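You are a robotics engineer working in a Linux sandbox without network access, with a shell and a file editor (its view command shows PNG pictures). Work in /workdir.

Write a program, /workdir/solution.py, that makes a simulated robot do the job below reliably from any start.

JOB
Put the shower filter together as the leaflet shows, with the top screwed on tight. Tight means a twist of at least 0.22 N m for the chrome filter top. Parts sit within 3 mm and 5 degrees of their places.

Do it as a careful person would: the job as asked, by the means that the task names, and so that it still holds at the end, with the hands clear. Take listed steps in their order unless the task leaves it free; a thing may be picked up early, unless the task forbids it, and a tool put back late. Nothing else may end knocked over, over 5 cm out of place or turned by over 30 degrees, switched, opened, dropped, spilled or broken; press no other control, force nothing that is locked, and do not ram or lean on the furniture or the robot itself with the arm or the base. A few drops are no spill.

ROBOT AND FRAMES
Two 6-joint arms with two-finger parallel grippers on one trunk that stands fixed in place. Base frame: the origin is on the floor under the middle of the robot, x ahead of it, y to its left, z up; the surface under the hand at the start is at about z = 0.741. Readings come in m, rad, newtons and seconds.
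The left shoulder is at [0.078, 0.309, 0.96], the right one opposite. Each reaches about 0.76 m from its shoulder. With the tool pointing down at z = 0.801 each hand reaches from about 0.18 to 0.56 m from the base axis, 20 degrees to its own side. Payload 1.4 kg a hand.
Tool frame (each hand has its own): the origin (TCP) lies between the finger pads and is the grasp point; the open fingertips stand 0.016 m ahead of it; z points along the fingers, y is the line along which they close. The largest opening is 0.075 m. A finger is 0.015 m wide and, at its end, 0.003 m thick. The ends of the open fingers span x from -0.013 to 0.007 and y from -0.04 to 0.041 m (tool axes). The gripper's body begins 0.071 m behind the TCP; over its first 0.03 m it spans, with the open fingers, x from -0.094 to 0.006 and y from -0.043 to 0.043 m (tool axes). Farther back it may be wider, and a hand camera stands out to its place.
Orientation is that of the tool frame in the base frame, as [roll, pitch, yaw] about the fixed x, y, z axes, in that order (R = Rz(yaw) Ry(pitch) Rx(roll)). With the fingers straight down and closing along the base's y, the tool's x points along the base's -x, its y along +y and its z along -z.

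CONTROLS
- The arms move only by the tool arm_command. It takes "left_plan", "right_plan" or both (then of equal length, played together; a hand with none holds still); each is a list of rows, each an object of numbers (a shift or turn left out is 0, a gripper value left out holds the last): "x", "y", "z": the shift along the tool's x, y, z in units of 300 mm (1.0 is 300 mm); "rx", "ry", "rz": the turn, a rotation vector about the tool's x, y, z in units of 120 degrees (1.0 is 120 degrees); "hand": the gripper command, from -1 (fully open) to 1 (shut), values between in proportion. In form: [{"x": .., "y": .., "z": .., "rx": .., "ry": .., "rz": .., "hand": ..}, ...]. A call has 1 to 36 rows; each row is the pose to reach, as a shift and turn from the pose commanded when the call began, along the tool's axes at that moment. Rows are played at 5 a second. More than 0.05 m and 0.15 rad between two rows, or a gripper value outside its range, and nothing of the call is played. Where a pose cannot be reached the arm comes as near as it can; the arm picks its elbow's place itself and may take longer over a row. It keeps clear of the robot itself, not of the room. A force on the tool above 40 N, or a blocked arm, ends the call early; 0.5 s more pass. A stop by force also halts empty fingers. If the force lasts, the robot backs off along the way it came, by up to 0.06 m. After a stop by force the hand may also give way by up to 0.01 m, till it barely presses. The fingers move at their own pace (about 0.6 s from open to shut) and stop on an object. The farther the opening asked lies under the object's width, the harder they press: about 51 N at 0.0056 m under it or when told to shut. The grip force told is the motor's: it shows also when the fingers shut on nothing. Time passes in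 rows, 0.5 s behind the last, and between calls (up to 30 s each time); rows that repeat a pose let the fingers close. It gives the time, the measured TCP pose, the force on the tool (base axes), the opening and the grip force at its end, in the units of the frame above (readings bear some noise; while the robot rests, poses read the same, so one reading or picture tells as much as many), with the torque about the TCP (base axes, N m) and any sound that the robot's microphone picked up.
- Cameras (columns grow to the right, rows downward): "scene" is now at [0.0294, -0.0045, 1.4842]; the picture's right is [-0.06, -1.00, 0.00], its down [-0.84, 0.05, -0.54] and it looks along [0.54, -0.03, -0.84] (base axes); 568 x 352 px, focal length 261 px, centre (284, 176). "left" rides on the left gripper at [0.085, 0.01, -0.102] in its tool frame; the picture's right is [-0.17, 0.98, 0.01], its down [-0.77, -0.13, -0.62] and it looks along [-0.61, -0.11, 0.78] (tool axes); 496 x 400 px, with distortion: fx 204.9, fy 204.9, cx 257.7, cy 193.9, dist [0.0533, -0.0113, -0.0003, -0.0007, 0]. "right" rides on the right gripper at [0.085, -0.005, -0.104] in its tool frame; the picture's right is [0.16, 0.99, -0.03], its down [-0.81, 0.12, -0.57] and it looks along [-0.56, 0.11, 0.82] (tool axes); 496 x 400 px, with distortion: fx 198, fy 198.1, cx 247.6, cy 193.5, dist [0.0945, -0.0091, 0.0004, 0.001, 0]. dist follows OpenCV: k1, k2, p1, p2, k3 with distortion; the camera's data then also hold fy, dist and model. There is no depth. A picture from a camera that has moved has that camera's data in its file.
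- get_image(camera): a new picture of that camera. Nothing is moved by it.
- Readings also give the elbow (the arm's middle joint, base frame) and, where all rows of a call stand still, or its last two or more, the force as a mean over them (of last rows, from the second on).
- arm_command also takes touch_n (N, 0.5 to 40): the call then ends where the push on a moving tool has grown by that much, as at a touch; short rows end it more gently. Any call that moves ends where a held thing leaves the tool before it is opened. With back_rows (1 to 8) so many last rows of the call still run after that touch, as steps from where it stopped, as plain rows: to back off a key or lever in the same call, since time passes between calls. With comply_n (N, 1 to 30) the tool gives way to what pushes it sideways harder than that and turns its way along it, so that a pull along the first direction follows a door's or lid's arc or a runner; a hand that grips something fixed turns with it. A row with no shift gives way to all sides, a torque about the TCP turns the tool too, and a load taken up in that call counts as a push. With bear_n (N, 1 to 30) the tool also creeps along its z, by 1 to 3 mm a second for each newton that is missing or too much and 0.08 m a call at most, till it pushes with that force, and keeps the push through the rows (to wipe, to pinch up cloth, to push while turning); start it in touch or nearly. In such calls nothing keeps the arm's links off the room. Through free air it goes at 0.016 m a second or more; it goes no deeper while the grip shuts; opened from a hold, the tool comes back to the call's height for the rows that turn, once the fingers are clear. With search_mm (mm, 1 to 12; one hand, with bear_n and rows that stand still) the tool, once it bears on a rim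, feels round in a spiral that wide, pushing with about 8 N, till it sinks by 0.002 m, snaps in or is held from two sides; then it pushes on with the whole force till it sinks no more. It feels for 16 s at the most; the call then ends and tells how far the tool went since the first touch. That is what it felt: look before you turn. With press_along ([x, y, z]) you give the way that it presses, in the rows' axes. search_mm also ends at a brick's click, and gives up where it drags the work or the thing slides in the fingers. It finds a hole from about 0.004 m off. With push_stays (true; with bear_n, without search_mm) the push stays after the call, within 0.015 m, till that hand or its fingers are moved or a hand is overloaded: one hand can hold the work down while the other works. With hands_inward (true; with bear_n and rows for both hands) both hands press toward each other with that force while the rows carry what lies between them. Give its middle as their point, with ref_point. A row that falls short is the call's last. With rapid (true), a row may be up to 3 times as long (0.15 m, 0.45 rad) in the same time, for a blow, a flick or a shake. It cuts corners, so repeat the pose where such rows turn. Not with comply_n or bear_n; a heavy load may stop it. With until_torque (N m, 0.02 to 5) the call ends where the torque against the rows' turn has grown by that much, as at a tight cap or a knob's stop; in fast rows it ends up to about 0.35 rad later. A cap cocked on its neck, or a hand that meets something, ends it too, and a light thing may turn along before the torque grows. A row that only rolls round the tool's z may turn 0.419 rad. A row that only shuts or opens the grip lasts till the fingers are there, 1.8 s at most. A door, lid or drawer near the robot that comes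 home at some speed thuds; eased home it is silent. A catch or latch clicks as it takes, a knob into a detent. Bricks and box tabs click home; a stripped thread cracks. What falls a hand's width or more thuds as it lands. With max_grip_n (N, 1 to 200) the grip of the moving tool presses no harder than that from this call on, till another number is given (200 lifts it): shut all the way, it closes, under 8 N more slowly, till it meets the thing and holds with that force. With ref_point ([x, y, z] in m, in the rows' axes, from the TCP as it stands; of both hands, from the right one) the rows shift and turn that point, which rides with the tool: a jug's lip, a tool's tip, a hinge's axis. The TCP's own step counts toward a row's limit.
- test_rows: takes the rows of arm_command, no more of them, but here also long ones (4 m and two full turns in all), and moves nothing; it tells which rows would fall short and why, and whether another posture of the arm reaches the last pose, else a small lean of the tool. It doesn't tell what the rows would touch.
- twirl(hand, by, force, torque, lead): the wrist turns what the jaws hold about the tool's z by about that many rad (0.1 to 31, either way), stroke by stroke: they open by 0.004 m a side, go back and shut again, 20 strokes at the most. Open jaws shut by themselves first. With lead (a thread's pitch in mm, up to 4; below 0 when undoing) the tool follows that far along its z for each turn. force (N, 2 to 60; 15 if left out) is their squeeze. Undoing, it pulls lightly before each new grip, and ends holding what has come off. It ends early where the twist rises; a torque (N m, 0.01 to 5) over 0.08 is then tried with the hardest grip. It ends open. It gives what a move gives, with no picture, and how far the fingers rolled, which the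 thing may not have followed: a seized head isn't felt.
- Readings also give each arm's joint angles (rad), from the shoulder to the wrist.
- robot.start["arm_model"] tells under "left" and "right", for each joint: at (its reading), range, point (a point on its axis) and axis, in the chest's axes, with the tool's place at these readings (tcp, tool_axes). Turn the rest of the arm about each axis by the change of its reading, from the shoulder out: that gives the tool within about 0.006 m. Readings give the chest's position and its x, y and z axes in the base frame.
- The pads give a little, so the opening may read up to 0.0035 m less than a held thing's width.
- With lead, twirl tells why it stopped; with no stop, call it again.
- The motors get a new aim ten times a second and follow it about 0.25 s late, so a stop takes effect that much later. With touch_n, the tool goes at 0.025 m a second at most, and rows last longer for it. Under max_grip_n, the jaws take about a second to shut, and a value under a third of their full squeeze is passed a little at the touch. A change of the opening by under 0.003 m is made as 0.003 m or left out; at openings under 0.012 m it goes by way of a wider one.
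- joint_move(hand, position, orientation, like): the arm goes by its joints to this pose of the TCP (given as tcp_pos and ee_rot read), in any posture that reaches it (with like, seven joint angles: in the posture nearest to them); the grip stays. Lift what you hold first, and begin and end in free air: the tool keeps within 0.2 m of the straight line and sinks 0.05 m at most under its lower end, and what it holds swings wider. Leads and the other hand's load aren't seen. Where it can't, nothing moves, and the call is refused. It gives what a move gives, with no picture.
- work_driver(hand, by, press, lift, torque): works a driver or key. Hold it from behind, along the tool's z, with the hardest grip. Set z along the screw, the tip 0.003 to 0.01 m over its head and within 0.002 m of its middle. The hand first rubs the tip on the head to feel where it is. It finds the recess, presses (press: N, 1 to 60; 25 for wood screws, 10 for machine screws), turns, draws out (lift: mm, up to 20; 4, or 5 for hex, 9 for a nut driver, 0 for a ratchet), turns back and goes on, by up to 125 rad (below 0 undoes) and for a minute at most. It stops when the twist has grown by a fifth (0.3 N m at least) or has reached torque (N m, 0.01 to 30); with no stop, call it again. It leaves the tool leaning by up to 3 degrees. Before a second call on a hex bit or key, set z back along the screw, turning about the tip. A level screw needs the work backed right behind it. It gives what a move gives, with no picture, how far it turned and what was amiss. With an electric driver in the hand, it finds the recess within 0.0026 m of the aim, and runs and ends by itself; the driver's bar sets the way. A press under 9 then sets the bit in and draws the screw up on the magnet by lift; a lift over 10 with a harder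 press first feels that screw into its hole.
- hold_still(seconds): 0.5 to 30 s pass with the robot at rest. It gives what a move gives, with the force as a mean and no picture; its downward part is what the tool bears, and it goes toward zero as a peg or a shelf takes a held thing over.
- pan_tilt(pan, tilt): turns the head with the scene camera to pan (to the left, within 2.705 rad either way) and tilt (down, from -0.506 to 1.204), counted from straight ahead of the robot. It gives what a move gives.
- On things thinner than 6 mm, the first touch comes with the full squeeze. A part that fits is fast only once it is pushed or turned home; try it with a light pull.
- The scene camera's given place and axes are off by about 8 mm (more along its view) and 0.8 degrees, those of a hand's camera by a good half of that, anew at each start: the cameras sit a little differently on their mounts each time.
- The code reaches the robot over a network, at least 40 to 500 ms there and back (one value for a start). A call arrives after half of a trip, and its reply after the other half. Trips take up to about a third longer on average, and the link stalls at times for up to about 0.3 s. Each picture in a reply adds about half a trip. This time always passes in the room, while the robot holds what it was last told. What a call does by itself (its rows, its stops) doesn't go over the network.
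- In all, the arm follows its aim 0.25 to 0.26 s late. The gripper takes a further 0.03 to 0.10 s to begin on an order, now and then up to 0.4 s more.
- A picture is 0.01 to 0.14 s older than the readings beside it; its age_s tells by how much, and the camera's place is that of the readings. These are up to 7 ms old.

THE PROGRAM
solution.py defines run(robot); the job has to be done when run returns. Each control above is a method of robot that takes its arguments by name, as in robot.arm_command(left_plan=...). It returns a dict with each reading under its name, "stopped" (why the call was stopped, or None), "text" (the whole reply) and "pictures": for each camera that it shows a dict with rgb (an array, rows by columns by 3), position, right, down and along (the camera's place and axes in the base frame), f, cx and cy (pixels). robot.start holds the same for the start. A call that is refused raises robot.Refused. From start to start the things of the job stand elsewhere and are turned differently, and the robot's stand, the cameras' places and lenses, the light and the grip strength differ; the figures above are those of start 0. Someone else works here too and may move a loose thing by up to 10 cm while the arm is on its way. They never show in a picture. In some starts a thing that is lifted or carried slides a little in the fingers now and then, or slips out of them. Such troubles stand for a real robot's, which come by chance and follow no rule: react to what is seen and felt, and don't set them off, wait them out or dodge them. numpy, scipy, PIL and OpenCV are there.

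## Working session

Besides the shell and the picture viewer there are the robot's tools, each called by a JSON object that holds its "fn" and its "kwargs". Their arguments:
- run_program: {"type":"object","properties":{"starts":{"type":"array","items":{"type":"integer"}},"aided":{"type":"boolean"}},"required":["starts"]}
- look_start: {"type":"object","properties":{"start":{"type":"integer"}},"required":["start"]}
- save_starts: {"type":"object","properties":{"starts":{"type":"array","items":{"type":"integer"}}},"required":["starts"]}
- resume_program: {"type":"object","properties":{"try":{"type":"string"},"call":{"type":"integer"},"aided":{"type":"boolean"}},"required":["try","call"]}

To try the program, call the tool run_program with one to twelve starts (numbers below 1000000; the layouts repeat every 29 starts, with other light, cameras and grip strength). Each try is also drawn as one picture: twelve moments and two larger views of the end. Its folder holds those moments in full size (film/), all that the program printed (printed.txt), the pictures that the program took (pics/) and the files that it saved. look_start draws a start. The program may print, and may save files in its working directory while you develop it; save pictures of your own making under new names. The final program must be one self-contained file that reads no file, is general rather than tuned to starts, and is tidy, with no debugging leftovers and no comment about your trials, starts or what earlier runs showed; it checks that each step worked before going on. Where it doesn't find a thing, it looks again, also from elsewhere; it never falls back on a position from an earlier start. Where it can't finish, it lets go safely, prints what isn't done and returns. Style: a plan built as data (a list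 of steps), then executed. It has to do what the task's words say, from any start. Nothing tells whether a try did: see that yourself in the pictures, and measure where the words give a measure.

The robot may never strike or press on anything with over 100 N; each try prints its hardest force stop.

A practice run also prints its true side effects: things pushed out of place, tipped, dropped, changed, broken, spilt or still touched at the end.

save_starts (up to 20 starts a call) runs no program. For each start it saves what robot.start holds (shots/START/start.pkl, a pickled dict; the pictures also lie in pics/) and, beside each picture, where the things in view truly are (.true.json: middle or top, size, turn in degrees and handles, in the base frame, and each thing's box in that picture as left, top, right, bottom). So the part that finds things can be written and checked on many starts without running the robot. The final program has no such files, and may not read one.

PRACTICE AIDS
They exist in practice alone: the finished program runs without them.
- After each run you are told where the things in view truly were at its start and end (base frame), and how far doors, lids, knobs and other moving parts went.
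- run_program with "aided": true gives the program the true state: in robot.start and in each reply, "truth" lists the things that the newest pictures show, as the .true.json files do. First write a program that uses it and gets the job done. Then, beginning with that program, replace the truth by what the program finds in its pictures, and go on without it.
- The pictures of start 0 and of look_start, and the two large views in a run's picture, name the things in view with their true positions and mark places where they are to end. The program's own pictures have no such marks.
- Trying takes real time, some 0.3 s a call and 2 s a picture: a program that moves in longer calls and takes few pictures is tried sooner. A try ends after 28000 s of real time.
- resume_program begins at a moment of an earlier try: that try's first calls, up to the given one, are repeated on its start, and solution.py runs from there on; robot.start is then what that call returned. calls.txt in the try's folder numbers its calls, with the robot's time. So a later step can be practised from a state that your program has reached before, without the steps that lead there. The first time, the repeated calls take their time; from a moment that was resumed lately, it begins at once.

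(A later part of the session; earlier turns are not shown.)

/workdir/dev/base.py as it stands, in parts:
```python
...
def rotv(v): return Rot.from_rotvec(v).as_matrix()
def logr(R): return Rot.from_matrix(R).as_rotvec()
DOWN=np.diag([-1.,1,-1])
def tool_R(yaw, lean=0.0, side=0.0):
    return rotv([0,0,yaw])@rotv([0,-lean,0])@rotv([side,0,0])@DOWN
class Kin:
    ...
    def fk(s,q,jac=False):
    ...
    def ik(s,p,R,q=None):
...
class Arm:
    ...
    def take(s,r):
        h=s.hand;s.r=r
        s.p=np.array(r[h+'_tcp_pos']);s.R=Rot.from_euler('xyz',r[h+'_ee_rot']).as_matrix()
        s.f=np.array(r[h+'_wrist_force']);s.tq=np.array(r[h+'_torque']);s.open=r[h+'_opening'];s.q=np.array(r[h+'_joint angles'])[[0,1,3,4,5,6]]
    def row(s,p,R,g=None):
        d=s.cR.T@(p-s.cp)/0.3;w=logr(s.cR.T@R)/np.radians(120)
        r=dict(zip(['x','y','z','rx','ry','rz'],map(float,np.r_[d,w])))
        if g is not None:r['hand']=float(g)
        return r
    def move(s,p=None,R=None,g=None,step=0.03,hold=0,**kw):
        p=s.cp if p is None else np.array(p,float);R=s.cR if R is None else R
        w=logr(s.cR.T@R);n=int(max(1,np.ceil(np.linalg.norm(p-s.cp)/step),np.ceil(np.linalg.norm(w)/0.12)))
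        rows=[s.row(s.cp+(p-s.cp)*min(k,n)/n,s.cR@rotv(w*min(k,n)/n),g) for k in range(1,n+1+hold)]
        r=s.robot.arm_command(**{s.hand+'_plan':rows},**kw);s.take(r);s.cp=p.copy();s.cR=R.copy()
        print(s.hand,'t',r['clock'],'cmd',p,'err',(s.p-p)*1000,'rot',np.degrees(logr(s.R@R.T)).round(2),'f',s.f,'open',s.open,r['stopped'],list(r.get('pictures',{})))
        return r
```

View /workdir/view/z.png

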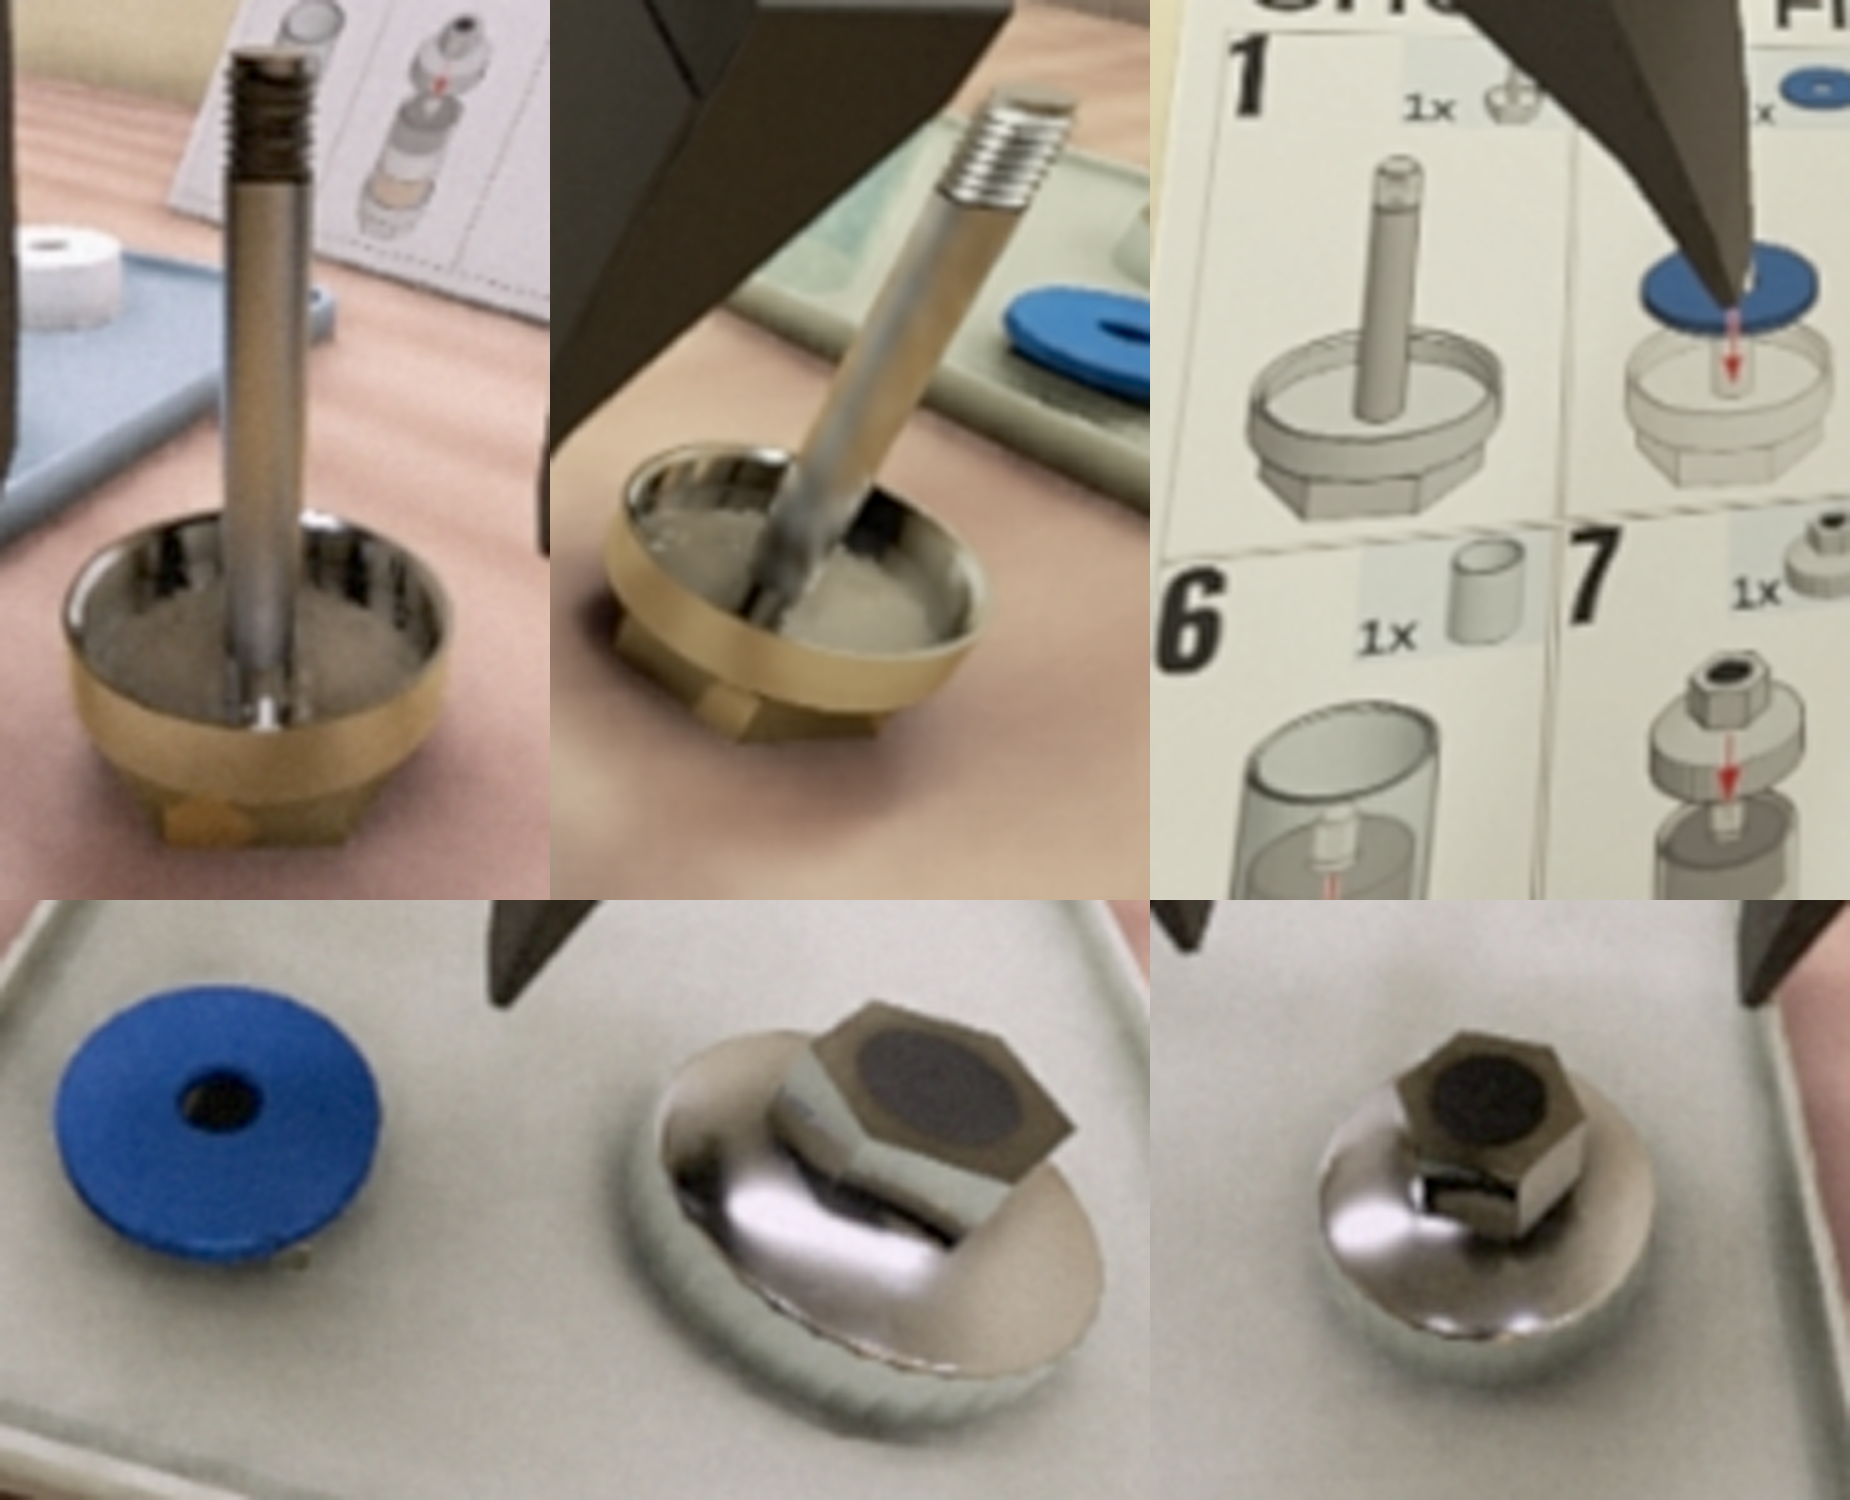

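View /workdir/view/z2.png

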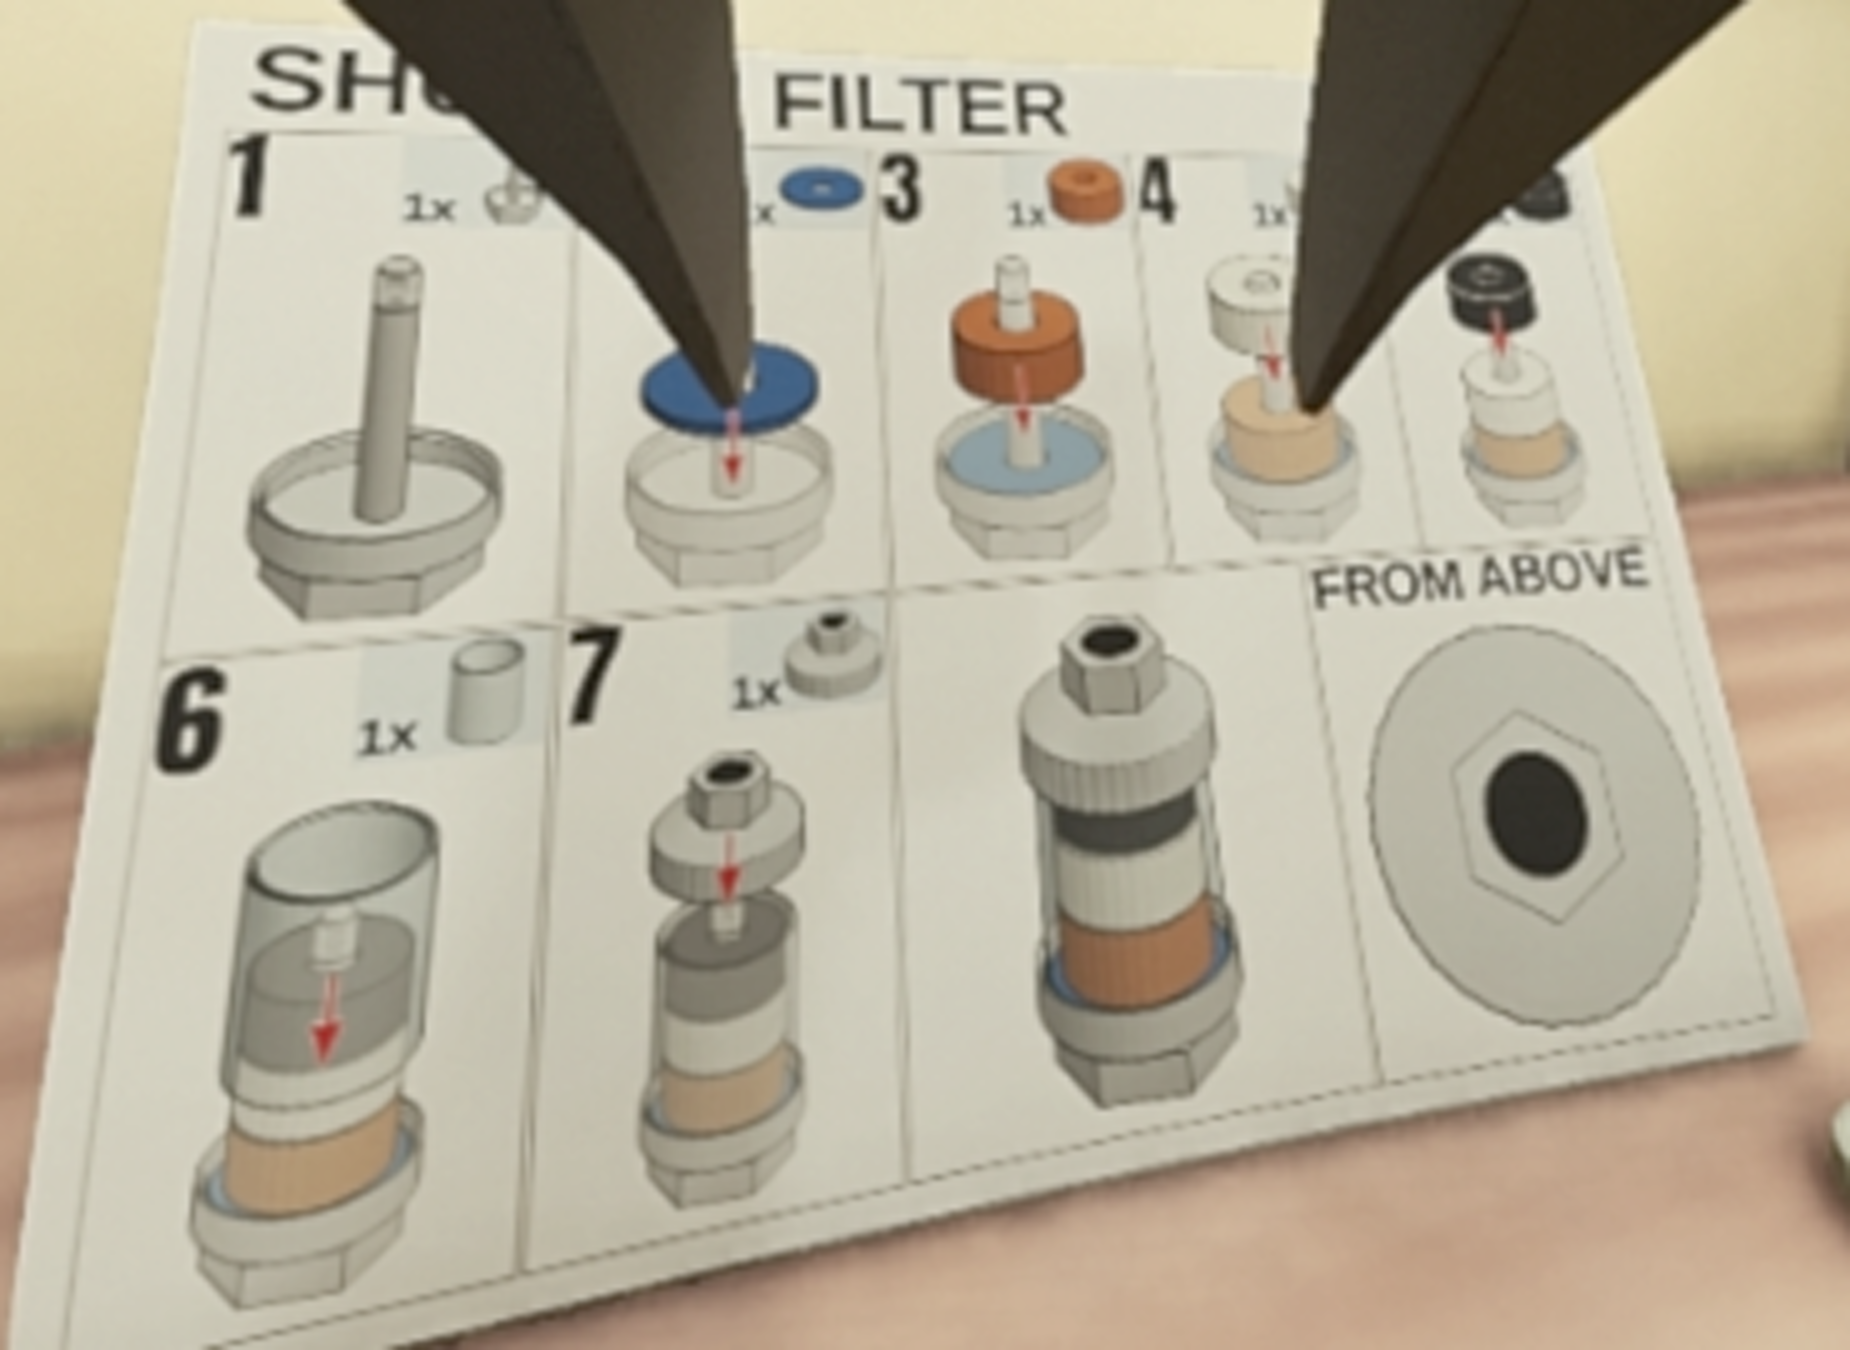

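```bash
cd /workdir; python3 -c "import torch" ; python3 -c "import matplotlib; print('mpl')"; python3 -c "import mujoco"; which gcc g++; python3 - <<'E'
import sys; sys.path.insert(0,'dev')
from base import *
for s in [0,1,2,3]:
  st=pickle.load(open(f'shots/{s}/start.pkl','rb'))
  for h in ['left','right']:
    K=Kin(st,h)
    q=np.array([0,0,np.pi/2,np.pi/2,np.pi/2,0])
    R=np.eye(3);t=np.zeros(3);out=[]
    for i in range(6):
        out.append((R@K.ax[i],R@K.pt[i]+t))
        Ri=rotv(K.ax[i]*(q[i]-K.q0[i]));t=t+R@(K.pt[i]-Ri@K.pt[i]);R=R@Ri
    p,R=K.fk(q)
    print(s,h,p,np.degrees(logr(R@DOWN.T)))
    if s<2:
        for o in out: print('    ',*o)
E
cat > dev/e2.py <<'E'
def run(robot):
    log=[]
    for h,sg in (('right',-1),('left',1)):
        A=Arm(robot,h)
        A.move([0.38,sg*0.08,0.9],tool_R(-sg*0.6),hold=2)
        qc,e=A.kin.ik(A.cp,A.cR,A.q)
        def goq(q,**k):
            p,R=A.kin.fk(q);r=A.move(p,R,**k);log.append((h,q.copy(),A.q.copy(),A.p.copy(),A.R.copy(),A.f.copy(),A.tq.copy(),r['clock']))
        goq(qc)
        d=np.array([1,1,-1,1,1,1.])
        for sgn,n in ((1,14),(-1,24),(1,24)):
            for i in range(n):
                qc=qc+d*sgn*0.003;goq(qc)
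        for i in range(10):
            qc=qc+d*0.001;goq(qc)
        for i in range(3): goq(qc,hold=10)
        A.move([0.28,sg*0.42,0.95],tool_R(0),hold=2)
    pickle.dump((log,{k:v for k,v in robot.start.items() if k!='pictures'}),open('log.pkl','wb'))
E
cat dev/base.py dev/e2.py > solution.py
```

```text
0 left [0.281  0.3    1.0438] [-0.0046  0.0028  0.0046]
     [ 0.  0. -1.] [0.06   0.3    0.9192]
     [-0.  1.  0.] [0.08   0.3    0.9601]
     [-0.  1.  0.] [0.08   0.3    1.2241]
     [-0.  1. -0.] [0.325  0.3    1.2841]
     [ 1.      0.     -0.0001] [0.3644 0.3    1.21  ]
     [0.0001 0.0001 1.    ] [0.325  0.3    1.1748]
0 right [ 0.281  -0.3001  1.0438] [-0.0045 -0.0092  0.0035]
     [0. 0. 1.] [ 0.06   -0.3     0.9192]
     [0. 1. 0.] [ 0.0799 -0.3     0.9601]
     [0. 1. 0.] [ 0.08   -0.2999  1.2241]
     [0. 1. 0.] [ 0.325  -0.3     1.2841]
     [-1.     -0.     -0.0001] [ 0.3645 -0.3     1.2101]
     [ 0.0002 -0.0001 -1.    ] [ 0.325  -0.3     1.1748]
1 left [0.2809 0.3    1.0438] [-0.0014 -0.0016  0.0024]
     [ 0.  0. -1.] [0.0599 0.3001 0.9191]
     [0. 1. 0.] [0.0799 0.3001 0.96  ]
     [0. 1. 0.] [0.0799 0.3001 1.224 ]
     [ 0.  1. -0.] [0.3249 0.3001 1.284 ]
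     [ 1. -0. -0.] [0.3644 0.3    1.21  ]
     [-0. -0.  1.] [0.3249 0.3001 1.1747]
1 right [ 0.2809 -0.2999  1.0437] [ 0.0027  0.0055 -0.001 ]
     [0. 0. 1.] [ 0.0599 -0.2999  0.9191]
     [-0.  1.  0.] [ 0.0799 -0.2999  0.96  ]
     [-0.  1. -0.] [ 0.0798 -0.2999  1.224 ]
     [-0.  1. -0.] [ 0.3249 -0.2999  1.284 ]
     [-1.     -0.      0.0001] [ 0.3644 -0.2999  1.21  ]
     [-0.0001  0.     -1.    ] [ 0.3249 -0.2999  1.1747]
2 left [0.2812 0.3002 1.0436] [ 0.0005 -0.0042  0.0049]
2 right [ 0.2812 -0.2999  1.0436] [ 0.0041 -0.0006  0.0018]
3 left [0.2811 0.2999 1.0438] [0.     0.0028 0.0017]
3 right [ 0.2811 -0.3001  1.0438] [0.0019 0.0019 0.0033]Traceback (most recent call last):
  File "<string>", line 1, in <module>
    import torch
ModuleNotFoundError: No module named 'torch'
Traceback (most recent call last):
  File "<string>", line 1, in <module>
    import matplotlib; print('mpl')
    ^^^^^^^^^^^^^^^^^
ModuleNotFoundError: No module named 'matplotlib'
which: no gcc in (/usr/local/sbin:/usr/local/bin:/usr/sbin:/usr/bin:/sbin:/bin)
which: no g++ in (/usr/local/sbin:/usr/local/bin:/usr/sbin:/usr/bin:/sbin:/bin)
```

{"fn": "run_program", "kwargs": {"starts": [6], "aided": true}}

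```text
start 6: the program ran to its end; ended at 161 s after 156 calls; force stops 0; side effects: none; picture: runs/005_start6/film.png
truly, at the start (base frame, m): chrome filter foot middle [0.43, -0.014, 0.786], turned -143.0 degrees; blue sealing washer middle [0.453, -0.177, 0.751], turned -64.0 degrees; mineral cartridge middle [0.459, 0.173, 0.751], turned -120.0 degrees; cotton cartridge middle [0.544, 0.156, 0.751], turned -134.0 degrees; carbon cartridge middle [0.452, 0.103, 0.751], turned 24.0 degrees; clear filter shell middle [0.539, -0.159, 0.773], turned -168.0 degrees; chrome filter top middle [0.466, -0.271, 0.759], turned 52.0 degrees; green filter tray middle [0.5, -0.229, 0.741], turned -89.0 degrees; blue cartridge tray middle [0.493, 0.171, 0.741], turned -82.0 degrees
truly, at the end (base frame, m): chrome filter foot middle [0.43, -0.014, 0.786], turned -143.0 degrees; blue sealing washer middle [0.453, -0.177, 0.751], turned -64.0 degrees; mineral cartridge middle [0.459, 0.173, 0.751], turned -120.0 degrees; cotton cartridge middle [0.544, 0.156, 0.751], turned -134.0 degrees; carbon cartridge middle [0.452, 0.103, 0.751], turned 24.0 degrees; clear filter shell middle [0.539, -0.159, 0.773], turned -168.0 degrees; chrome filter top middle [0.466, -0.271, 0.759], turned 52.0 degrees; green filter tray middle [0.5, -0.229, 0.741], turned -89.0 degrees; blue cartridge tray middle [0.493, 0.171, 0.741], turned -82.0 degrees
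[-0.51 -0.43 -0.03] f [-2.7  2.5 -1.1] open 0.075 None []
left t 136.1 cmd [0.3746 0.074  0.8965] err [0.2638 0.9652 2.8868] rot [-0.72 -0.2  -0.02] f [-3.3  2.7 -1.1] open 0.075 None []
left t 137.0 cmd [0.3741 0.0734 0.8962] err [0.7068 1.5531 2.7301] rot [-0.9  -0.14 -0.02] f [-2.6  2.1  0.3] open 0.075 None []
left t 137.8 cmd [0.3735 0.0729 0.8958] err [0.1509 1.4394 2.0724] rot [-0.61  0.1  -0.02] f [-1.1  3.3 -0.3] open 0.075 None []
left t 138.7 cmd [0.373  0.0723 0.8955] err [0.2963 0.8241 2.0137] rot [-0.85  0.07 -0.01] f [-1.9  2.6 -0.7] open 0.075 None []
left t 139.6 cmd [0.3725 0.0717 0.8951] err [0.6427 0.9073 2.354 ] rot [-0.73 -0.34 -0.08] f [-1.1  0.4  0.6] open 0.075 None []
left t 140.5 cmd [0.3723 0.0715 0.895 ] err [0.3252 0.3013 2.4672] rot [-0.81 -0.35 -0.07] f [-0.8  1.3  0.1] open 0.075 None []
left t 141.3 cmd [0.3721 0.0713 0.8949] err [0.5077 0.4952 2.5803] rot [-0.89 -0.36 -0.07] f [0.  1.6 0. ] open 0.075 None []
left t 142.2 cmd [0.3719 0.0711 0.8948] err [-0.6097  0.5889  2.3933] rot [-0.45 -0.1  -0.19] f [-2.5  2.6 -1.7] open 0.075 None []
left t 143.3 cmd [0.3717 0.0709 0.8947] err [-0.3269  0.5824  2.5062] rot [-0.53 -0.11 -0.19] f [-2.4  1.   0.1] open 0.075 None []
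left t 144.2 cmd [0.3715 0.0707 0.8946] err [-0.144   0.8757  2.619 ] rot [-0.61 -0.11 -0.19] f [-2.4  1.8 -0.3] open 0.075 None []
left t 145.0 cmd [0.3714 0.0705 0.8945] err [0.0391 1.0689 2.7316] rot [-0.69 -0.12 -0.18] f [-2.9  2.4  0. ] open 0.075 None []
left t 145.9 cmd [0.3712 0.0703 0.8944] err [0.0222 0.1619 2.6442] rot [-0.77 -0.13 -0.18] f [-3.3  1.6  0. ] open 0.075 None []
left t 146.8 cmd [0.371  0.0701 0.8942] err [0.2055 0.3547 2.7567] rot [-0.85 -0.13 -0.18] f [-2.4  1.6 -0.2] open 0.075 None []
left t 147.7 cmd [0.3708 0.07   0.8941] err [0.3889 0.5473 2.869 ] rot [-0.93 -0.14 -0.18] f [-1.3  1.7  0.5] open 0.075 None []
left t 148.5 cmd [0.3706 0.0698 0.894 ] err [0.5724 0.7398 2.9813] rot [-1.01 -0.15 -0.17] f [-2.9  1.6  0. ] open 0.075 None []
left t 151.4 cmd [0.3706 0.0698 0.894 ] err [0.5724 0.7398 2.9813] rot [-1.01 -0.15 -0.17] f [-1.7  1.1  0.1] open 0.075 None []
left t 154.3 cmd [0.3706 0.0698 0.894 ] err [0.5724 0.7398 2.9813] rot [-1.01 -0.15 -0.17] f [-2.3  1.  -0.7] open 0.075 None []
left t 157.2 cmd [0.3706 0.0698 0.894 ] err [0.5724 0.7398 2.9813] rot [-1.01 -0.15 -0.17] f [-3.2  2.2  0.1] open 0.075 None []
left t 160.8 cmd [0.28 0.42 0.95] err [-1.8 -2.  -1.4] rot [0.38 0.23 0.21] f [-1.7 -0.8 -1.1] open 0.075 None []
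```

```bash
cd /workdir; python3 - <<'E'
import sys; sys.path.insert(0,'dev')
from base import *
log,st=pickle.load(open('runs/005_start6/log.pkl','rb'))
np.set_printoptions(precision=1,formatter={'float':lambda x:'%6.1f'%x})
for h in ['right','left']:
    K=Kin(st,h);L=[l for l in log if l[0]==h];q0=L[0][1]
    for l in L[:76 if h=='right' else 45]:
        q,_=K.ik(l[3],l[4],l[2])
        print(h[0],'%6.1f'%((l[1]-q0)[0]*1000),(l[2]-q0)*1000*np.array([1,1,-1,1,1,1]),(K.fk(l[2])[0]-l[3])*1000,l[5],l[6]*100)
E
```

```text
r    0.0 [  -1.9  -15.7  -15.0   -7.9   -3.8   -7.0] [  -0.2    0.1    0.2] [  -1.9   -2.6   -1.2] [  -1.0   -1.0    3.0]
r    3.0 [  -1.9  -11.7  -14.0   -6.9   -3.8   -5.0] [  -0.2   -0.4   -0.1] [  -1.1   -1.5   -0.2] [   7.0   -1.0    0.0]
r    6.0 [   4.1   -8.7  -10.0   -1.9    2.2   -2.0] [   0.1   -0.0   -0.1] [  -3.3   -2.8   -0.2] [   6.0    2.0    5.0]
r    9.0 [   5.1   -8.7  -10.0   -1.9    2.2   -2.0] [  -0.2   -0.0    0.1] [  -2.3   -2.4   -1.3] [   2.0    0.0    2.0]
r   12.0 [  11.1   -3.7   -1.0    4.1    7.2    8.0] [   0.3    0.5    0.6] [  -2.7   -1.7   -1.9] [   3.0   -1.0    0.0]
r   15.0 [  11.1   -1.7   -3.0    2.1    7.2   10.0] [   0.0   -0.2   -0.0] [  -0.3   -1.8    0.5] [   2.0   -1.0    2.0]
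r   18.0 [  14.1    3.3    6.0    9.1   12.2   10.0] [   0.5   -0.1    0.5] [  -1.7   -0.8   -0.9] [   4.0   -1.0    2.0]
r   21.0 [  18.1    3.3    4.0    9.1   12.2   12.0] [  -0.3    0.3    0.0] [  -2.9   -1.6   -0.4] [   2.0   -1.0    0.0]
r   24.0 [  21.1    7.3    6.0   12.1   17.2   21.0] [  -0.2    0.1   -0.1] [  -2.0   -2.0   -0.8] [   4.0    0.0    3.0]
r   27.0 [  25.1    8.3    9.0   16.1   22.2   21.0] [   0.1    0.1    0.2] [  -1.5   -2.8    0.0] [   3.0    0.0    3.0]
r   30.0 [  25.1   12.3    9.0   16.1   22.2   21.0] [  -0.3   -0.3   -0.0] [  -2.2   -4.0   -0.6] [   6.0   -2.0    2.0]
r   33.0 [  30.1   15.3   16.0   21.1   28.2   21.0] [   0.4    0.1    0.6] [  -3.4   -3.5   -1.2] [   4.0    2.0    0.0]
r   36.0 [  33.1   22.3   23.0   30.1   31.2   29.0] [  -0.4   -0.4   -0.2] [  -2.6   -2.0    0.5] [   1.0   -1.0    3.0]
r   39.0 [  33.1   22.3   23.0   30.1   31.2   29.0] [  -0.4   -0.5   -0.2] [  -3.0   -2.8    0.6] [   4.0   -2.0    2.0]
r   42.0 [  40.1   26.3   25.0   32.1   35.2   33.0] [  -0.7    0.2   -0.1] [  -1.8   -2.5   -0.2] [   3.0    1.0    7.0]
r   39.0 [  39.1   26.3   25.0   32.1   35.2   31.0] [  -0.6   -0.1   -0.1] [  -2.6   -2.5   -0.8] [   4.0    4.0    3.0]
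r   36.0 [  37.1   24.3   25.0   28.1   33.2   33.0] [  -0.0    0.5    0.2] [   0.4   -0.8   -0.5] [  -2.0    3.0    1.0]
r   33.0 [  35.1   24.3   25.0   30.1   35.2   31.0] [   0.1   -0.3    0.2] [  -1.2   -1.2   -0.2] [  -2.0    2.0   -2.0]
r   30.0 [  35.1   26.3   27.0   32.1   35.2   31.0] [  -0.2    0.2   -0.3] [  -2.6   -2.1   -1.0] [  -1.0    2.0    5.0]
r   27.0 [  32.1   24.3   25.0   26.1   33.2   29.0] [   0.2   -0.3   -0.1] [   0.1    0.1   -1.0] [   0.0   -1.0   -5.0]
r   24.0 [  32.1   24.3   25.0   26.1   33.2   29.0] [  -0.0    0.0    0.1] [  -0.1    0.0   -0.2] [  -1.0   -1.0   -3.0]
r   21.0 [  25.1   24.3   25.0   26.1   26.2   28.0] [  -0.2    0.0   -0.1] [   1.7    2.0    0.7] [  -7.0    1.0   -3.0]
r   18.0 [  23.1   24.3   25.0   26.1   26.2   26.0] [  -0.2    0.3   -0.0] [   1.1    1.7   -0.5] [  -1.0    3.0   -2.0]
r   15.0 [  19.1   22.3   21.0   19.1   21.2   19.0] [   0.3    0.1    0.5] [   3.4    2.7    1.2] [  -2.0   -1.0   -5.0]
r   12.0 [  16.1   24.3   21.0   19.1   21.2   17.0] [   0.2    0.1   -0.3] [   2.3    1.1   -0.5] [  -1.0   -3.0   -1.0]
r    9.0 [  12.1   24.3   21.0   19.1   16.2   17.0] [   0.3   -0.2   -0.3] [   2.0    1.3   -0.2] [  -6.0   -1.0   -1.0]
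r    6.0 [  11.1   24.3   18.0   19.1   16.2   15.0] [  -0.3   -0.0   -0.4] [   2.5    1.1    0.2] [  -1.0    1.0   -2.0]
r    3.0 [   9.1   14.3    0.0    2.1   12.2    8.0] [  -0.2    0.0   -0.5] [   2.6    1.9   -0.2] [  -3.0    2.0   -5.0]
r    0.0 [   4.1   14.3    0.0    4.1    7.2    7.0] [  -0.2    0.2    0.0] [   1.3    0.8   -0.7] [  -2.0   -2.0   -1.0]
r   -3.0 [   4.1   14.3    0.0    4.1    7.2    7.0] [  -0.3    0.1    0.1] [   0.8    0.8   -0.8] [  -5.0    1.0   -4.0]
r   -6.0 [  -2.9    7.3   -3.0   -4.9    2.2    3.0] [   0.1    0.0    0.2] [   0.2    1.7   -0.4] [  -4.0   -1.0   -3.0]
r   -9.0 [  -2.9    7.3   -3.0   -2.9    2.2    3.0] [   0.0   -0.0    0.1] [   1.1    1.2   -0.3] [   2.0   -2.0   -2.0]
r  -12.0 [  -8.9   -1.7  -10.0   -7.9   -8.8   -7.0] [  -0.1   -0.3   -0.1] [   4.0    2.0    2.0] [   1.0    6.0   -4.0]
r  -15.0 [  -9.9    0.3  -10.0   -6.9   -8.8   -7.0] [  -0.3   -0.0   -0.4] [   2.6    1.5    0.7] [  -3.0   -3.0   -1.0]
r  -18.0 [ -11.9   -1.7  -10.0   -9.9  -10.8   -7.0] [  -0.4    0.3    0.2] [   2.2    1.5   -0.3] [  -6.0   -2.0    0.0]
r  -21.0 [ -15.9   -5.7  -14.0  -13.9  -11.8  -14.0] [  -0.1    0.2    0.3] [   4.1    4.0    1.0] [  -7.0    1.0   -2.0]
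r  -24.0 [ -18.9  -15.7  -24.0  -21.9  -17.8  -16.0] [  -0.4    0.4    0.6] [   1.8    2.1    1.2] [  -6.0    2.0   -3.0]
r  -27.0 [ -20.9  -13.7  -24.0  -21.9  -17.8  -16.0] [  -0.2   -0.1   -0.1] [   2.1    1.9   -0.8] [  -6.0    0.0   -1.0]
r  -30.0 [ -22.9  -13.7  -24.0  -21.9  -17.8  -19.0] [  -0.1    0.2   -0.2] [   1.0    0.5   -0.4] [  -1.0   -6.0   -1.0]
r  -27.0 [ -22.9  -13.7  -24.0  -21.9  -17.8  -19.0] [  -0.1   -0.0   -0.1] [   1.2    1.1    0.9] [  -2.0    2.0   -2.0]
r  -24.0 [ -22.9  -15.7  -26.0  -23.9  -17.8  -19.0] [  -0.1   -0.3    0.1] [   2.4    2.9    0.4] [  -3.0   -2.0   -2.0]
r  -21.0 [ -20.9  -13.7  -24.0  -18.9  -17.8  -18.0] [  -0.1    0.1    0.1] [  -2.9   -1.6   -1.3] [  -2.0   -2.0    2.0]
r  -18.0 [ -18.9  -13.7  -24.0  -20.9  -17.8  -18.0] [   0.0    0.5   -0.0] [  -0.8   -1.0   -0.6] [   1.0   -3.0    0.0]
r  -15.0 [ -15.9  -13.7  -24.0  -18.9  -13.8  -18.0] [  -0.4   -0.1   -0.1] [  -0.5    0.3    0.2] [  -2.0   -1.0    3.0]
r  -12.0 [ -16.9  -13.7  -19.0  -14.9  -13.8  -18.0] [   0.4   -0.2    0.3] [  -1.6   -2.5   -1.2] [   2.0   -3.0    1.0]
r   -9.0 [ -15.9  -13.7  -21.0  -14.9  -13.8  -18.0] [  -0.1   -0.6   -0.1] [  -0.9   -1.0    0.1] [  -1.0   -2.0   -1.0]
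r   -6.0 [  -9.9  -11.7  -14.0   -7.9  -11.8  -16.0] [  -0.4    0.0   -0.3] [  -2.8   -2.2   -0.5] [   3.0    1.0    4.0]
r   -3.0 [  -6.9  -13.7  -14.0   -7.9  -11.8  -14.0] [  -0.2    0.0   -0.1] [  -0.6   -0.5    0.3] [   3.0    2.0    1.0]
r    0.0 [  -4.9   -8.7   -7.0    0.1   -4.8   -7.0] [  -0.2   -0.3   -0.1] [  -3.3   -2.0   -1.3] [   8.0    1.0    3.0]
r    3.0 [  -2.9   -8.7   -7.0   -1.9   -6.8   -7.0] [   0.0    0.2   -0.0] [  -0.9   -1.4   -0.4] [  -1.0    0.0    3.0]
r    6.0 [   2.1   -6.7   -5.0    4.1   -1.8   -5.0] [  -0.3    0.0    0.0] [  -2.8   -2.1   -1.0] [   3.0    0.0    1.0]
r    9.0 [   4.1   -3.7   -1.0    4.1   -1.8   -4.0] [  -0.0    0.0    0.0] [  -2.9   -2.2   -0.5] [   2.0    1.0    0.0]
r   12.0 [   9.1    0.3   -1.0    5.1    3.2    7.0] [  -0.1    0.2   -0.4] [  -2.1   -1.6   -1.2] [   1.0    0.0    1.0]
r   15.0 [   9.1    0.3    0.0    5.1    3.2    7.0] [   0.3    0.0   -0.2] [  -1.6   -1.8   -0.9] [   2.0    1.0    3.0]
r   18.0 [  14.1    5.3    7.0   11.1    9.2    8.0] [  -0.2   -0.0   -0.1] [  -0.8   -0.5   -0.3] [   3.0    2.0    3.0]
r   21.0 [  19.1    8.3   13.0   18.1   14.2   19.0] [  -0.1    0.1    0.3] [  -2.4   -1.4   -0.6] [   4.0   -1.0    4.0]
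r   24.0 [  23.1   12.3   13.0   18.1   19.2   19.0] [  -0.4   -0.3   -0.3] [  -1.1   -2.0   -1.1] [   1.0    1.0   -1.0]
r   27.0 [  25.1   12.3   13.0   18.1   19.2   21.0] [  -0.4   -0.1   -0.4] [  -1.7   -2.4   -1.8] [   4.0    0.0   -2.0]
r   30.0 [  28.1   14.3   18.0   23.1   24.2   22.0] [   0.1    0.1    0.2] [  -3.0   -2.5   -1.1] [   3.0   -2.0    3.0]
r   33.0 [  30.1   17.3   18.0   23.1   24.2   22.0] [  -0.4    0.2    0.2] [  -3.3   -1.3   -0.4] [   5.0   -1.0    5.0]
r   36.0 [  33.1   21.3   23.0   28.1   28.2   31.0] [  -0.3   -0.1   -0.4] [  -1.1   -2.2   -1.4] [   7.0    1.0    5.0]
r   39.0 [  37.1   24.3   25.0   30.1   33.2   33.0] [   0.1   -0.2    0.3] [  -1.1   -2.1   -0.7] [   4.0    0.0    6.0]
r   42.0 [  39.1   26.3   27.0   32.1   33.2   35.0] [  -0.4   -0.1    0.2] [  -3.3   -2.3    0.4] [   5.0   -1.0    3.0]
r   43.0 [  39.1   26.3   27.0   32.1   33.2   35.0] [  -0.5   -0.1    0.1] [  -2.7   -1.7    0.2] [   4.0    2.0    4.0]
r   44.0 [  40.1   31.3   34.0   37.1   36.2   35.0] [   0.2    0.1    0.2] [  -1.2   -2.2   -0.3] [   0.0    0.0    1.0]
r   45.0 [  40.1   31.3   34.0   37.1   36.2   35.0] [   0.2    0.1    0.2] [  -3.0   -2.1    0.4] [   4.0   -4.0    2.0]
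r   46.0 [  44.1   31.3   34.0   37.1   36.2   36.0] [  -0.2    0.6    0.0] [  -1.3   -1.7    0.2] [   5.0    2.0    2.0]
r   47.0 [  46.1   35.3   41.0   44.1   42.2   43.0] [  -0.0    0.7    0.3] [  -3.5   -3.2   -0.6] [   1.0   -3.0    3.0]
r   48.0 [  46.1   35.3   41.0   44.1   42.2   43.0] [  -0.1    0.6    0.2] [  -2.4   -0.8   -0.8] [   1.0    3.0    3.0]
r   49.0 [  46.1   35.3   41.0   44.1   42.2   43.0] [  -0.1    0.6    0.2] [  -2.5   -2.0   -1.0] [   7.0   -1.0    5.0]
r   50.0 [  47.1   35.3   41.0   42.1   42.2   45.0] [   0.4    0.2    0.2] [  -1.1   -2.3   -0.3] [   2.0   -1.0    2.0]
r   51.0 [  47.1   35.3   41.0   44.1   42.2   45.0] [   0.1   -0.0    0.3] [  -2.2   -2.1    0.6] [   2.0    0.0    3.0]
r   52.0 [  49.1   42.3   48.0   47.1   47.2   45.0] [   0.7   -0.0    0.2] [  -2.1   -2.3   -0.5] [   4.0    0.0    2.0]
r   52.0 [  49.1   42.3   48.0   47.1   47.2   45.0] [   0.7   -0.0    0.2] [  -3.3   -1.9   -0.5] [   5.0   -1.0    5.0]
r   52.0 [  49.1   42.3   48.0   47.1   47.2   45.0] [   0.7   -0.0    0.2] [  -2.2   -1.9   -0.6] [   2.0    2.0    2.0]
r   52.0 [  49.1   42.3   48.0   47.1   47.2   45.0] [   0.7   -0.0    0.2] [  -2.6   -2.1    0.4] [   2.0    3.0    0.0]
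l    0.0 [   0.1  -11.4   -7.8   -4.8   -3.9    0.1] [  -0.3   -0.0    0.2] [  -2.4    2.4    0.5] [  -4.0    2.0    0.0]
l    3.0 [   0.1   -6.4   -2.8    0.2   -3.9    0.1] [  -0.3    0.1    0.0] [  -2.0    2.1   -0.5] [  -4.0   -2.0   -2.0]
l    6.0 [   0.1   -6.4   -2.8    0.2   -3.9    0.1] [  -0.3    0.1    0.0] [  -2.8    1.6    0.1] [  -2.0   -1.0    1.0]
l    9.0 [   5.1    0.6    2.2    5.2    2.1    7.1] [   0.1   -0.1    0.1] [  -2.4    2.0   -1.0] [  -3.0    0.0   -3.0]
l   12.0 [   5.1    0.6    2.2    5.2    2.1    5.1] [   0.2    0.1    0.1] [  -2.1    1.4   -1.3] [   3.0   -4.0   -1.0]
l   15.0 [  11.1    5.6    6.2   12.2    7.1    8.1] [  -0.2   -0.7   -0.4] [  -3.7    3.6   -0.8] [  -5.0   -2.0   -1.0]
l   18.0 [  12.1    5.6    6.2   12.2    7.1   10.1] [   0.1    0.1   -0.1] [  -1.8    2.2   -0.1] [  -2.0    2.0   -1.0]
l   21.0 [  19.1    7.6    9.2   14.2   16.1   15.1] [  -0.2   -0.0    0.1] [  -2.9    2.4   -0.1] [  -4.0    0.0   -5.0]
l   24.0 [  19.1    7.6    7.2   12.2   16.1   15.1] [  -0.2    0.1   -0.4] [  -2.1    2.0   -0.9] [  -2.0   -1.0   -3.0]
l   27.0 [  25.1   14.6   14.2   19.2   21.1   19.1] [  -0.1    0.1    0.1] [  -3.0    3.1   -1.2] [  -4.0   -1.0   -3.0]
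l   30.0 [  25.1   14.6   14.2   19.2   21.1   19.1] [  -0.2    0.1    0.1] [  -2.8    2.4   -0.4] [  -3.0   -2.0    0.0]
l   33.0 [  28.1   21.6   21.2   28.2   26.1   28.1] [  -0.1   -0.1   -0.4] [  -2.4    1.1   -0.9] [  -8.0   -1.0   -5.0]
l   36.0 [  30.1   24.6   27.2   30.2   24.1   31.1] [  -0.0   -0.5    0.1] [  -2.6    2.5   -0.6] [  -3.0   -1.0    0.0]
l   39.0 [  35.1   24.6   25.2   32.2   31.1   35.1] [  -0.6   -0.1   -0.3] [  -4.1    3.4    0.0] [  -2.0   -3.0   -2.0]
l   42.0 [  35.1   24.6   27.2   32.2   33.1   35.1] [   0.1   -0.3   -0.0] [  -2.7    2.0   -0.9] [  -1.0    2.0   -2.0]
l   39.0 [  35.1   24.6   27.2   32.2   33.1   35.1] [   0.1   -0.3   -0.0] [  -2.6    2.1    0.2] [  -1.0   -2.0   -3.0]
l   36.0 [  35.1   28.6   35.2   37.2   33.1   35.1] [  -0.4   -0.3   -0.0] [  -1.4    1.7   -1.4] [  -1.0    2.0    0.0]
l   33.0 [  33.1   26.6   34.2   32.2   31.1   35.1] [   0.2   -0.4    0.4] [   1.1    0.0    0.1] [  -4.0    2.0   -4.0]
l   30.0 [  32.1   28.6   34.2   33.2   31.1   35.1] [  -0.2   -0.3   -0.3] [  -0.4    0.1   -0.3] [  -2.0   -1.0    3.0]
l   27.0 [  30.1   28.6   34.2   33.2   31.1   35.1] [  -0.1    0.0   -0.4] [   0.3   -0.2   -0.6] [  -1.0   -3.0   -1.0]
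l   24.0 [  28.1   26.6   28.2   28.2   28.1   35.1] [   0.0    0.5    0.2] [   1.4   -1.7    0.5] [   2.0   -3.0    3.0]
l   21.0 [  26.1   28.6   30.2   28.2   28.1   31.1] [   0.2   -0.1   -0.2] [   0.0   -1.0    1.2] [   2.0   -3.0    4.0]
l   18.0 [  23.1   28.6   30.2   28.2   26.1   22.1] [   0.1   -0.2   -0.2] [   1.0   -1.0    1.2] [   0.0    0.0   -1.0]
l   15.0 [  19.1   24.6   20.2   19.2   21.1   21.1] [   0.0   -0.2   -0.1] [   1.0   -1.8   -0.2] [   4.0    1.0    3.0]
l   12.0 [  18.1   24.6   18.2   18.2   21.1   19.1] [  -0.1   -0.0   -0.3] [   2.5   -2.0    1.2] [   5.0    2.0   -2.0]
l    9.0 [  14.1   21.6   16.2   18.2   16.1   17.1] [   0.0    0.3    0.2] [   2.4   -2.3   -0.1] [   6.0    0.0    8.0]
l    6.0 [  14.1   21.6   14.2   18.2   16.1   15.1] [  -0.5    0.1   -0.4] [   3.0   -2.4   -0.1] [   2.0    1.0   -2.0]
l    3.0 [   7.1   12.6    4.2    7.2    9.1   10.1] [   0.3   -0.0    0.4] [   4.4   -1.9    1.0] [   5.0    1.0    4.0]
l    0.0 [   5.1   10.6    0.2    5.2    9.1    8.1] [  -0.2    0.3    0.0] [   1.0   -2.1    0.2] [   5.0    1.0    4.0]
l   -3.0 [   0.1   10.6    2.2    5.2    3.1    5.1] [   0.3   -0.3    0.2] [   0.8   -2.0   -0.6] [   1.0   -1.0    2.0]
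l   -6.0 [   0.1    5.6   -0.8    0.2    2.1    0.1] [   0.2    0.1    0.2] [   1.9   -2.3    1.1] [   2.0    2.0   -1.0]
l   -9.0 [  -4.9    7.6   -0.8    0.2   -3.9   -3.9] [  -0.2    0.3   -0.4] [   1.7   -1.4   -0.4] [   1.0    0.0    2.0]
l  -12.0 [  -6.9    7.6    0.2    0.2   -3.9   -4.9] [   0.0   -0.3   -0.1] [   1.2   -1.0   -0.5] [   3.0   -4.0    2.0]
l  -15.0 [  -9.9    0.6   -6.8   -4.8   -4.9   -6.9] [  -0.2    0.1   -0.0] [   3.8   -2.2   -0.2] [   4.0    1.0    4.0]
l  -18.0 [ -13.9   -1.4   -7.8   -4.8  -11.9   -8.9] [  -0.3   -0.4    0.3] [   1.8   -1.5    0.0] [   3.0    1.0    4.0]
l  -21.0 [ -15.9   -8.4  -13.8  -11.8  -13.9  -17.9] [   0.0    0.1    0.2] [   3.7   -3.3    0.8] [   5.0    5.0    5.0]
l  -24.0 [ -18.9  -13.4  -21.8  -21.8  -15.9  -20.9] [  -0.4    0.2   -0.2] [   3.8   -2.4    0.1] [   5.0    1.0    2.0]
l  -27.0 [ -22.9  -15.4  -23.8  -21.8  -20.9  -22.9] [   0.0    0.3    0.1] [   2.0   -2.0    1.2] [   7.0    5.0    2.0]
l  -30.0 [ -23.9  -15.4  -23.8  -21.8  -20.9  -24.9] [  -0.2   -0.1    0.2] [   0.5   -1.5    0.0] [   2.0   -1.0    1.0]
l  -27.0 [ -23.9  -15.4  -23.8  -21.8  -20.9  -24.9] [  -0.3   -0.0    0.2] [   2.0   -1.2    0.2] [   4.0   -1.0    3.0]
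l  -24.0 [ -23.9  -15.4  -23.8  -21.8  -20.9  -24.9] [  -0.1    0.2    0.2] [   0.9   -0.2    0.7] [  -2.0   -3.0   -3.0]
l  -21.0 [ -22.9  -15.4  -23.8  -21.8  -20.9  -24.9] [  -0.4    0.1    0.1] [   1.3   -0.9    0.6] [   1.0    2.0   -2.0]
l  -18.0 [ -18.9  -15.4  -23.8  -21.8  -18.9  -22.9] [  -0.5   -0.2    0.3] [   1.0    0.0   -0.8] [   1.0    3.0    2.0]
l  -15.0 [ -20.9  -13.4  -21.8  -18.8  -18.9  -22.9] [   0.2    0.3    0.1] [  -3.3    2.3   -0.4] [   1.0   -2.0    0.0]
l  -12.0 [ -18.9  -15.4  -23.8  -16.8  -18.9  -22.9] [  -0.1    0.2    0.2] [  -0.7    0.4   -0.3] [  -2.0    0.0    0.0]
```

```bash
cd /workdir; cat > dev/e3.py <<'E'
def run(robot):
    log=[];pics=[];rng=np.random.default_rng(0)
    T={t['name']:t for t in robot.start['truth']}
    for h,sg in (('right',-1),('left',1)):
        A=Arm(robot,h)
        def pic(tag):
            r=robot.get_image(camera=h);pics.append(dict(tag=tag,hand=h,pic=r['pictures'][h],truth=r['truth'],read={k:v for k,v in A.r.items() if k not in('pictures','text','truth')}))
        for g in (-1,-0.3,0.4,1):
            A.move(g=g,hold=4);pic('fing')
        A.move(g=-1,hold=3)
        p0=np.array([0.33,0.0,0.87]);R0=tool_R(-sg*0.83)
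        A.move(p0+[0,0,0.04],R0,hold=2)
        lat=R0[:,1]
        for i in range(10):
            p=p0+rng.uniform(-0.002,0.002,3)*[1,1,0]
            rows=[A.row(p+[0,0,0.03]+lat*0.012,R0)]*2+[A.row(p+[0,0,0.03*k]+lat*0.012*l,R0) for k,l in((.75,.6),(.5,.2),(.25,0),(0,0),(0,0))]
            r=robot.arm_command(**{h+'_plan':rows});A.take(r);A.cp=p;A.cR=R0
            e=A.p-p
            A.move(p-[0,0,0.008],step=0.004,hold=1)
            print('REP',h,R0.T@e*1000,R0.T@(A.p-A.cp)*1000)
        A.move(p0+[0,0,0.06],R0,hold=2)
        names=['blue sealing washer','chrome filter top','clear filter shell','chrome filter foot'] if sg<0 else ['mineral cartridge','cotton cartridge','carbon cartridge','chrome filter foot']
        n=0
        while n<22:
            c=np.array(T[names[n%4]]['centre'])
            p=np.r_[c[:2]+rng.uniform(-0.07,0.03,2)*[1,-sg],rng.uniform(0.885,0.96)]
            sh=A.kin.pt[0];yaw=np.arctan2(p[1]-sh[1],p[0]-sh[0])
            R=tool_R(yaw,rng.uniform(-0.1,0.45),rng.uniform(-.25,.25))@rotv([0,0,rng.uniform(-1,1)])
            q,e=A.kin.ik(p,R,A.q)
            if e>1e-3 or q[2]<0.5 or q[3]>1.45: continue
            A.move(p,R,hold=2);pic('cal');n+=1
        A.move([0.28,sg*0.42,0.95],tool_R(0),hold=2)
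    pickle.dump((pics,{k:v for k,v in robot.start.items()}),open('log.pkl','wb'))
E
cat dev/base.py dev/e3.py > solution.py
```

```text
(no output)
```

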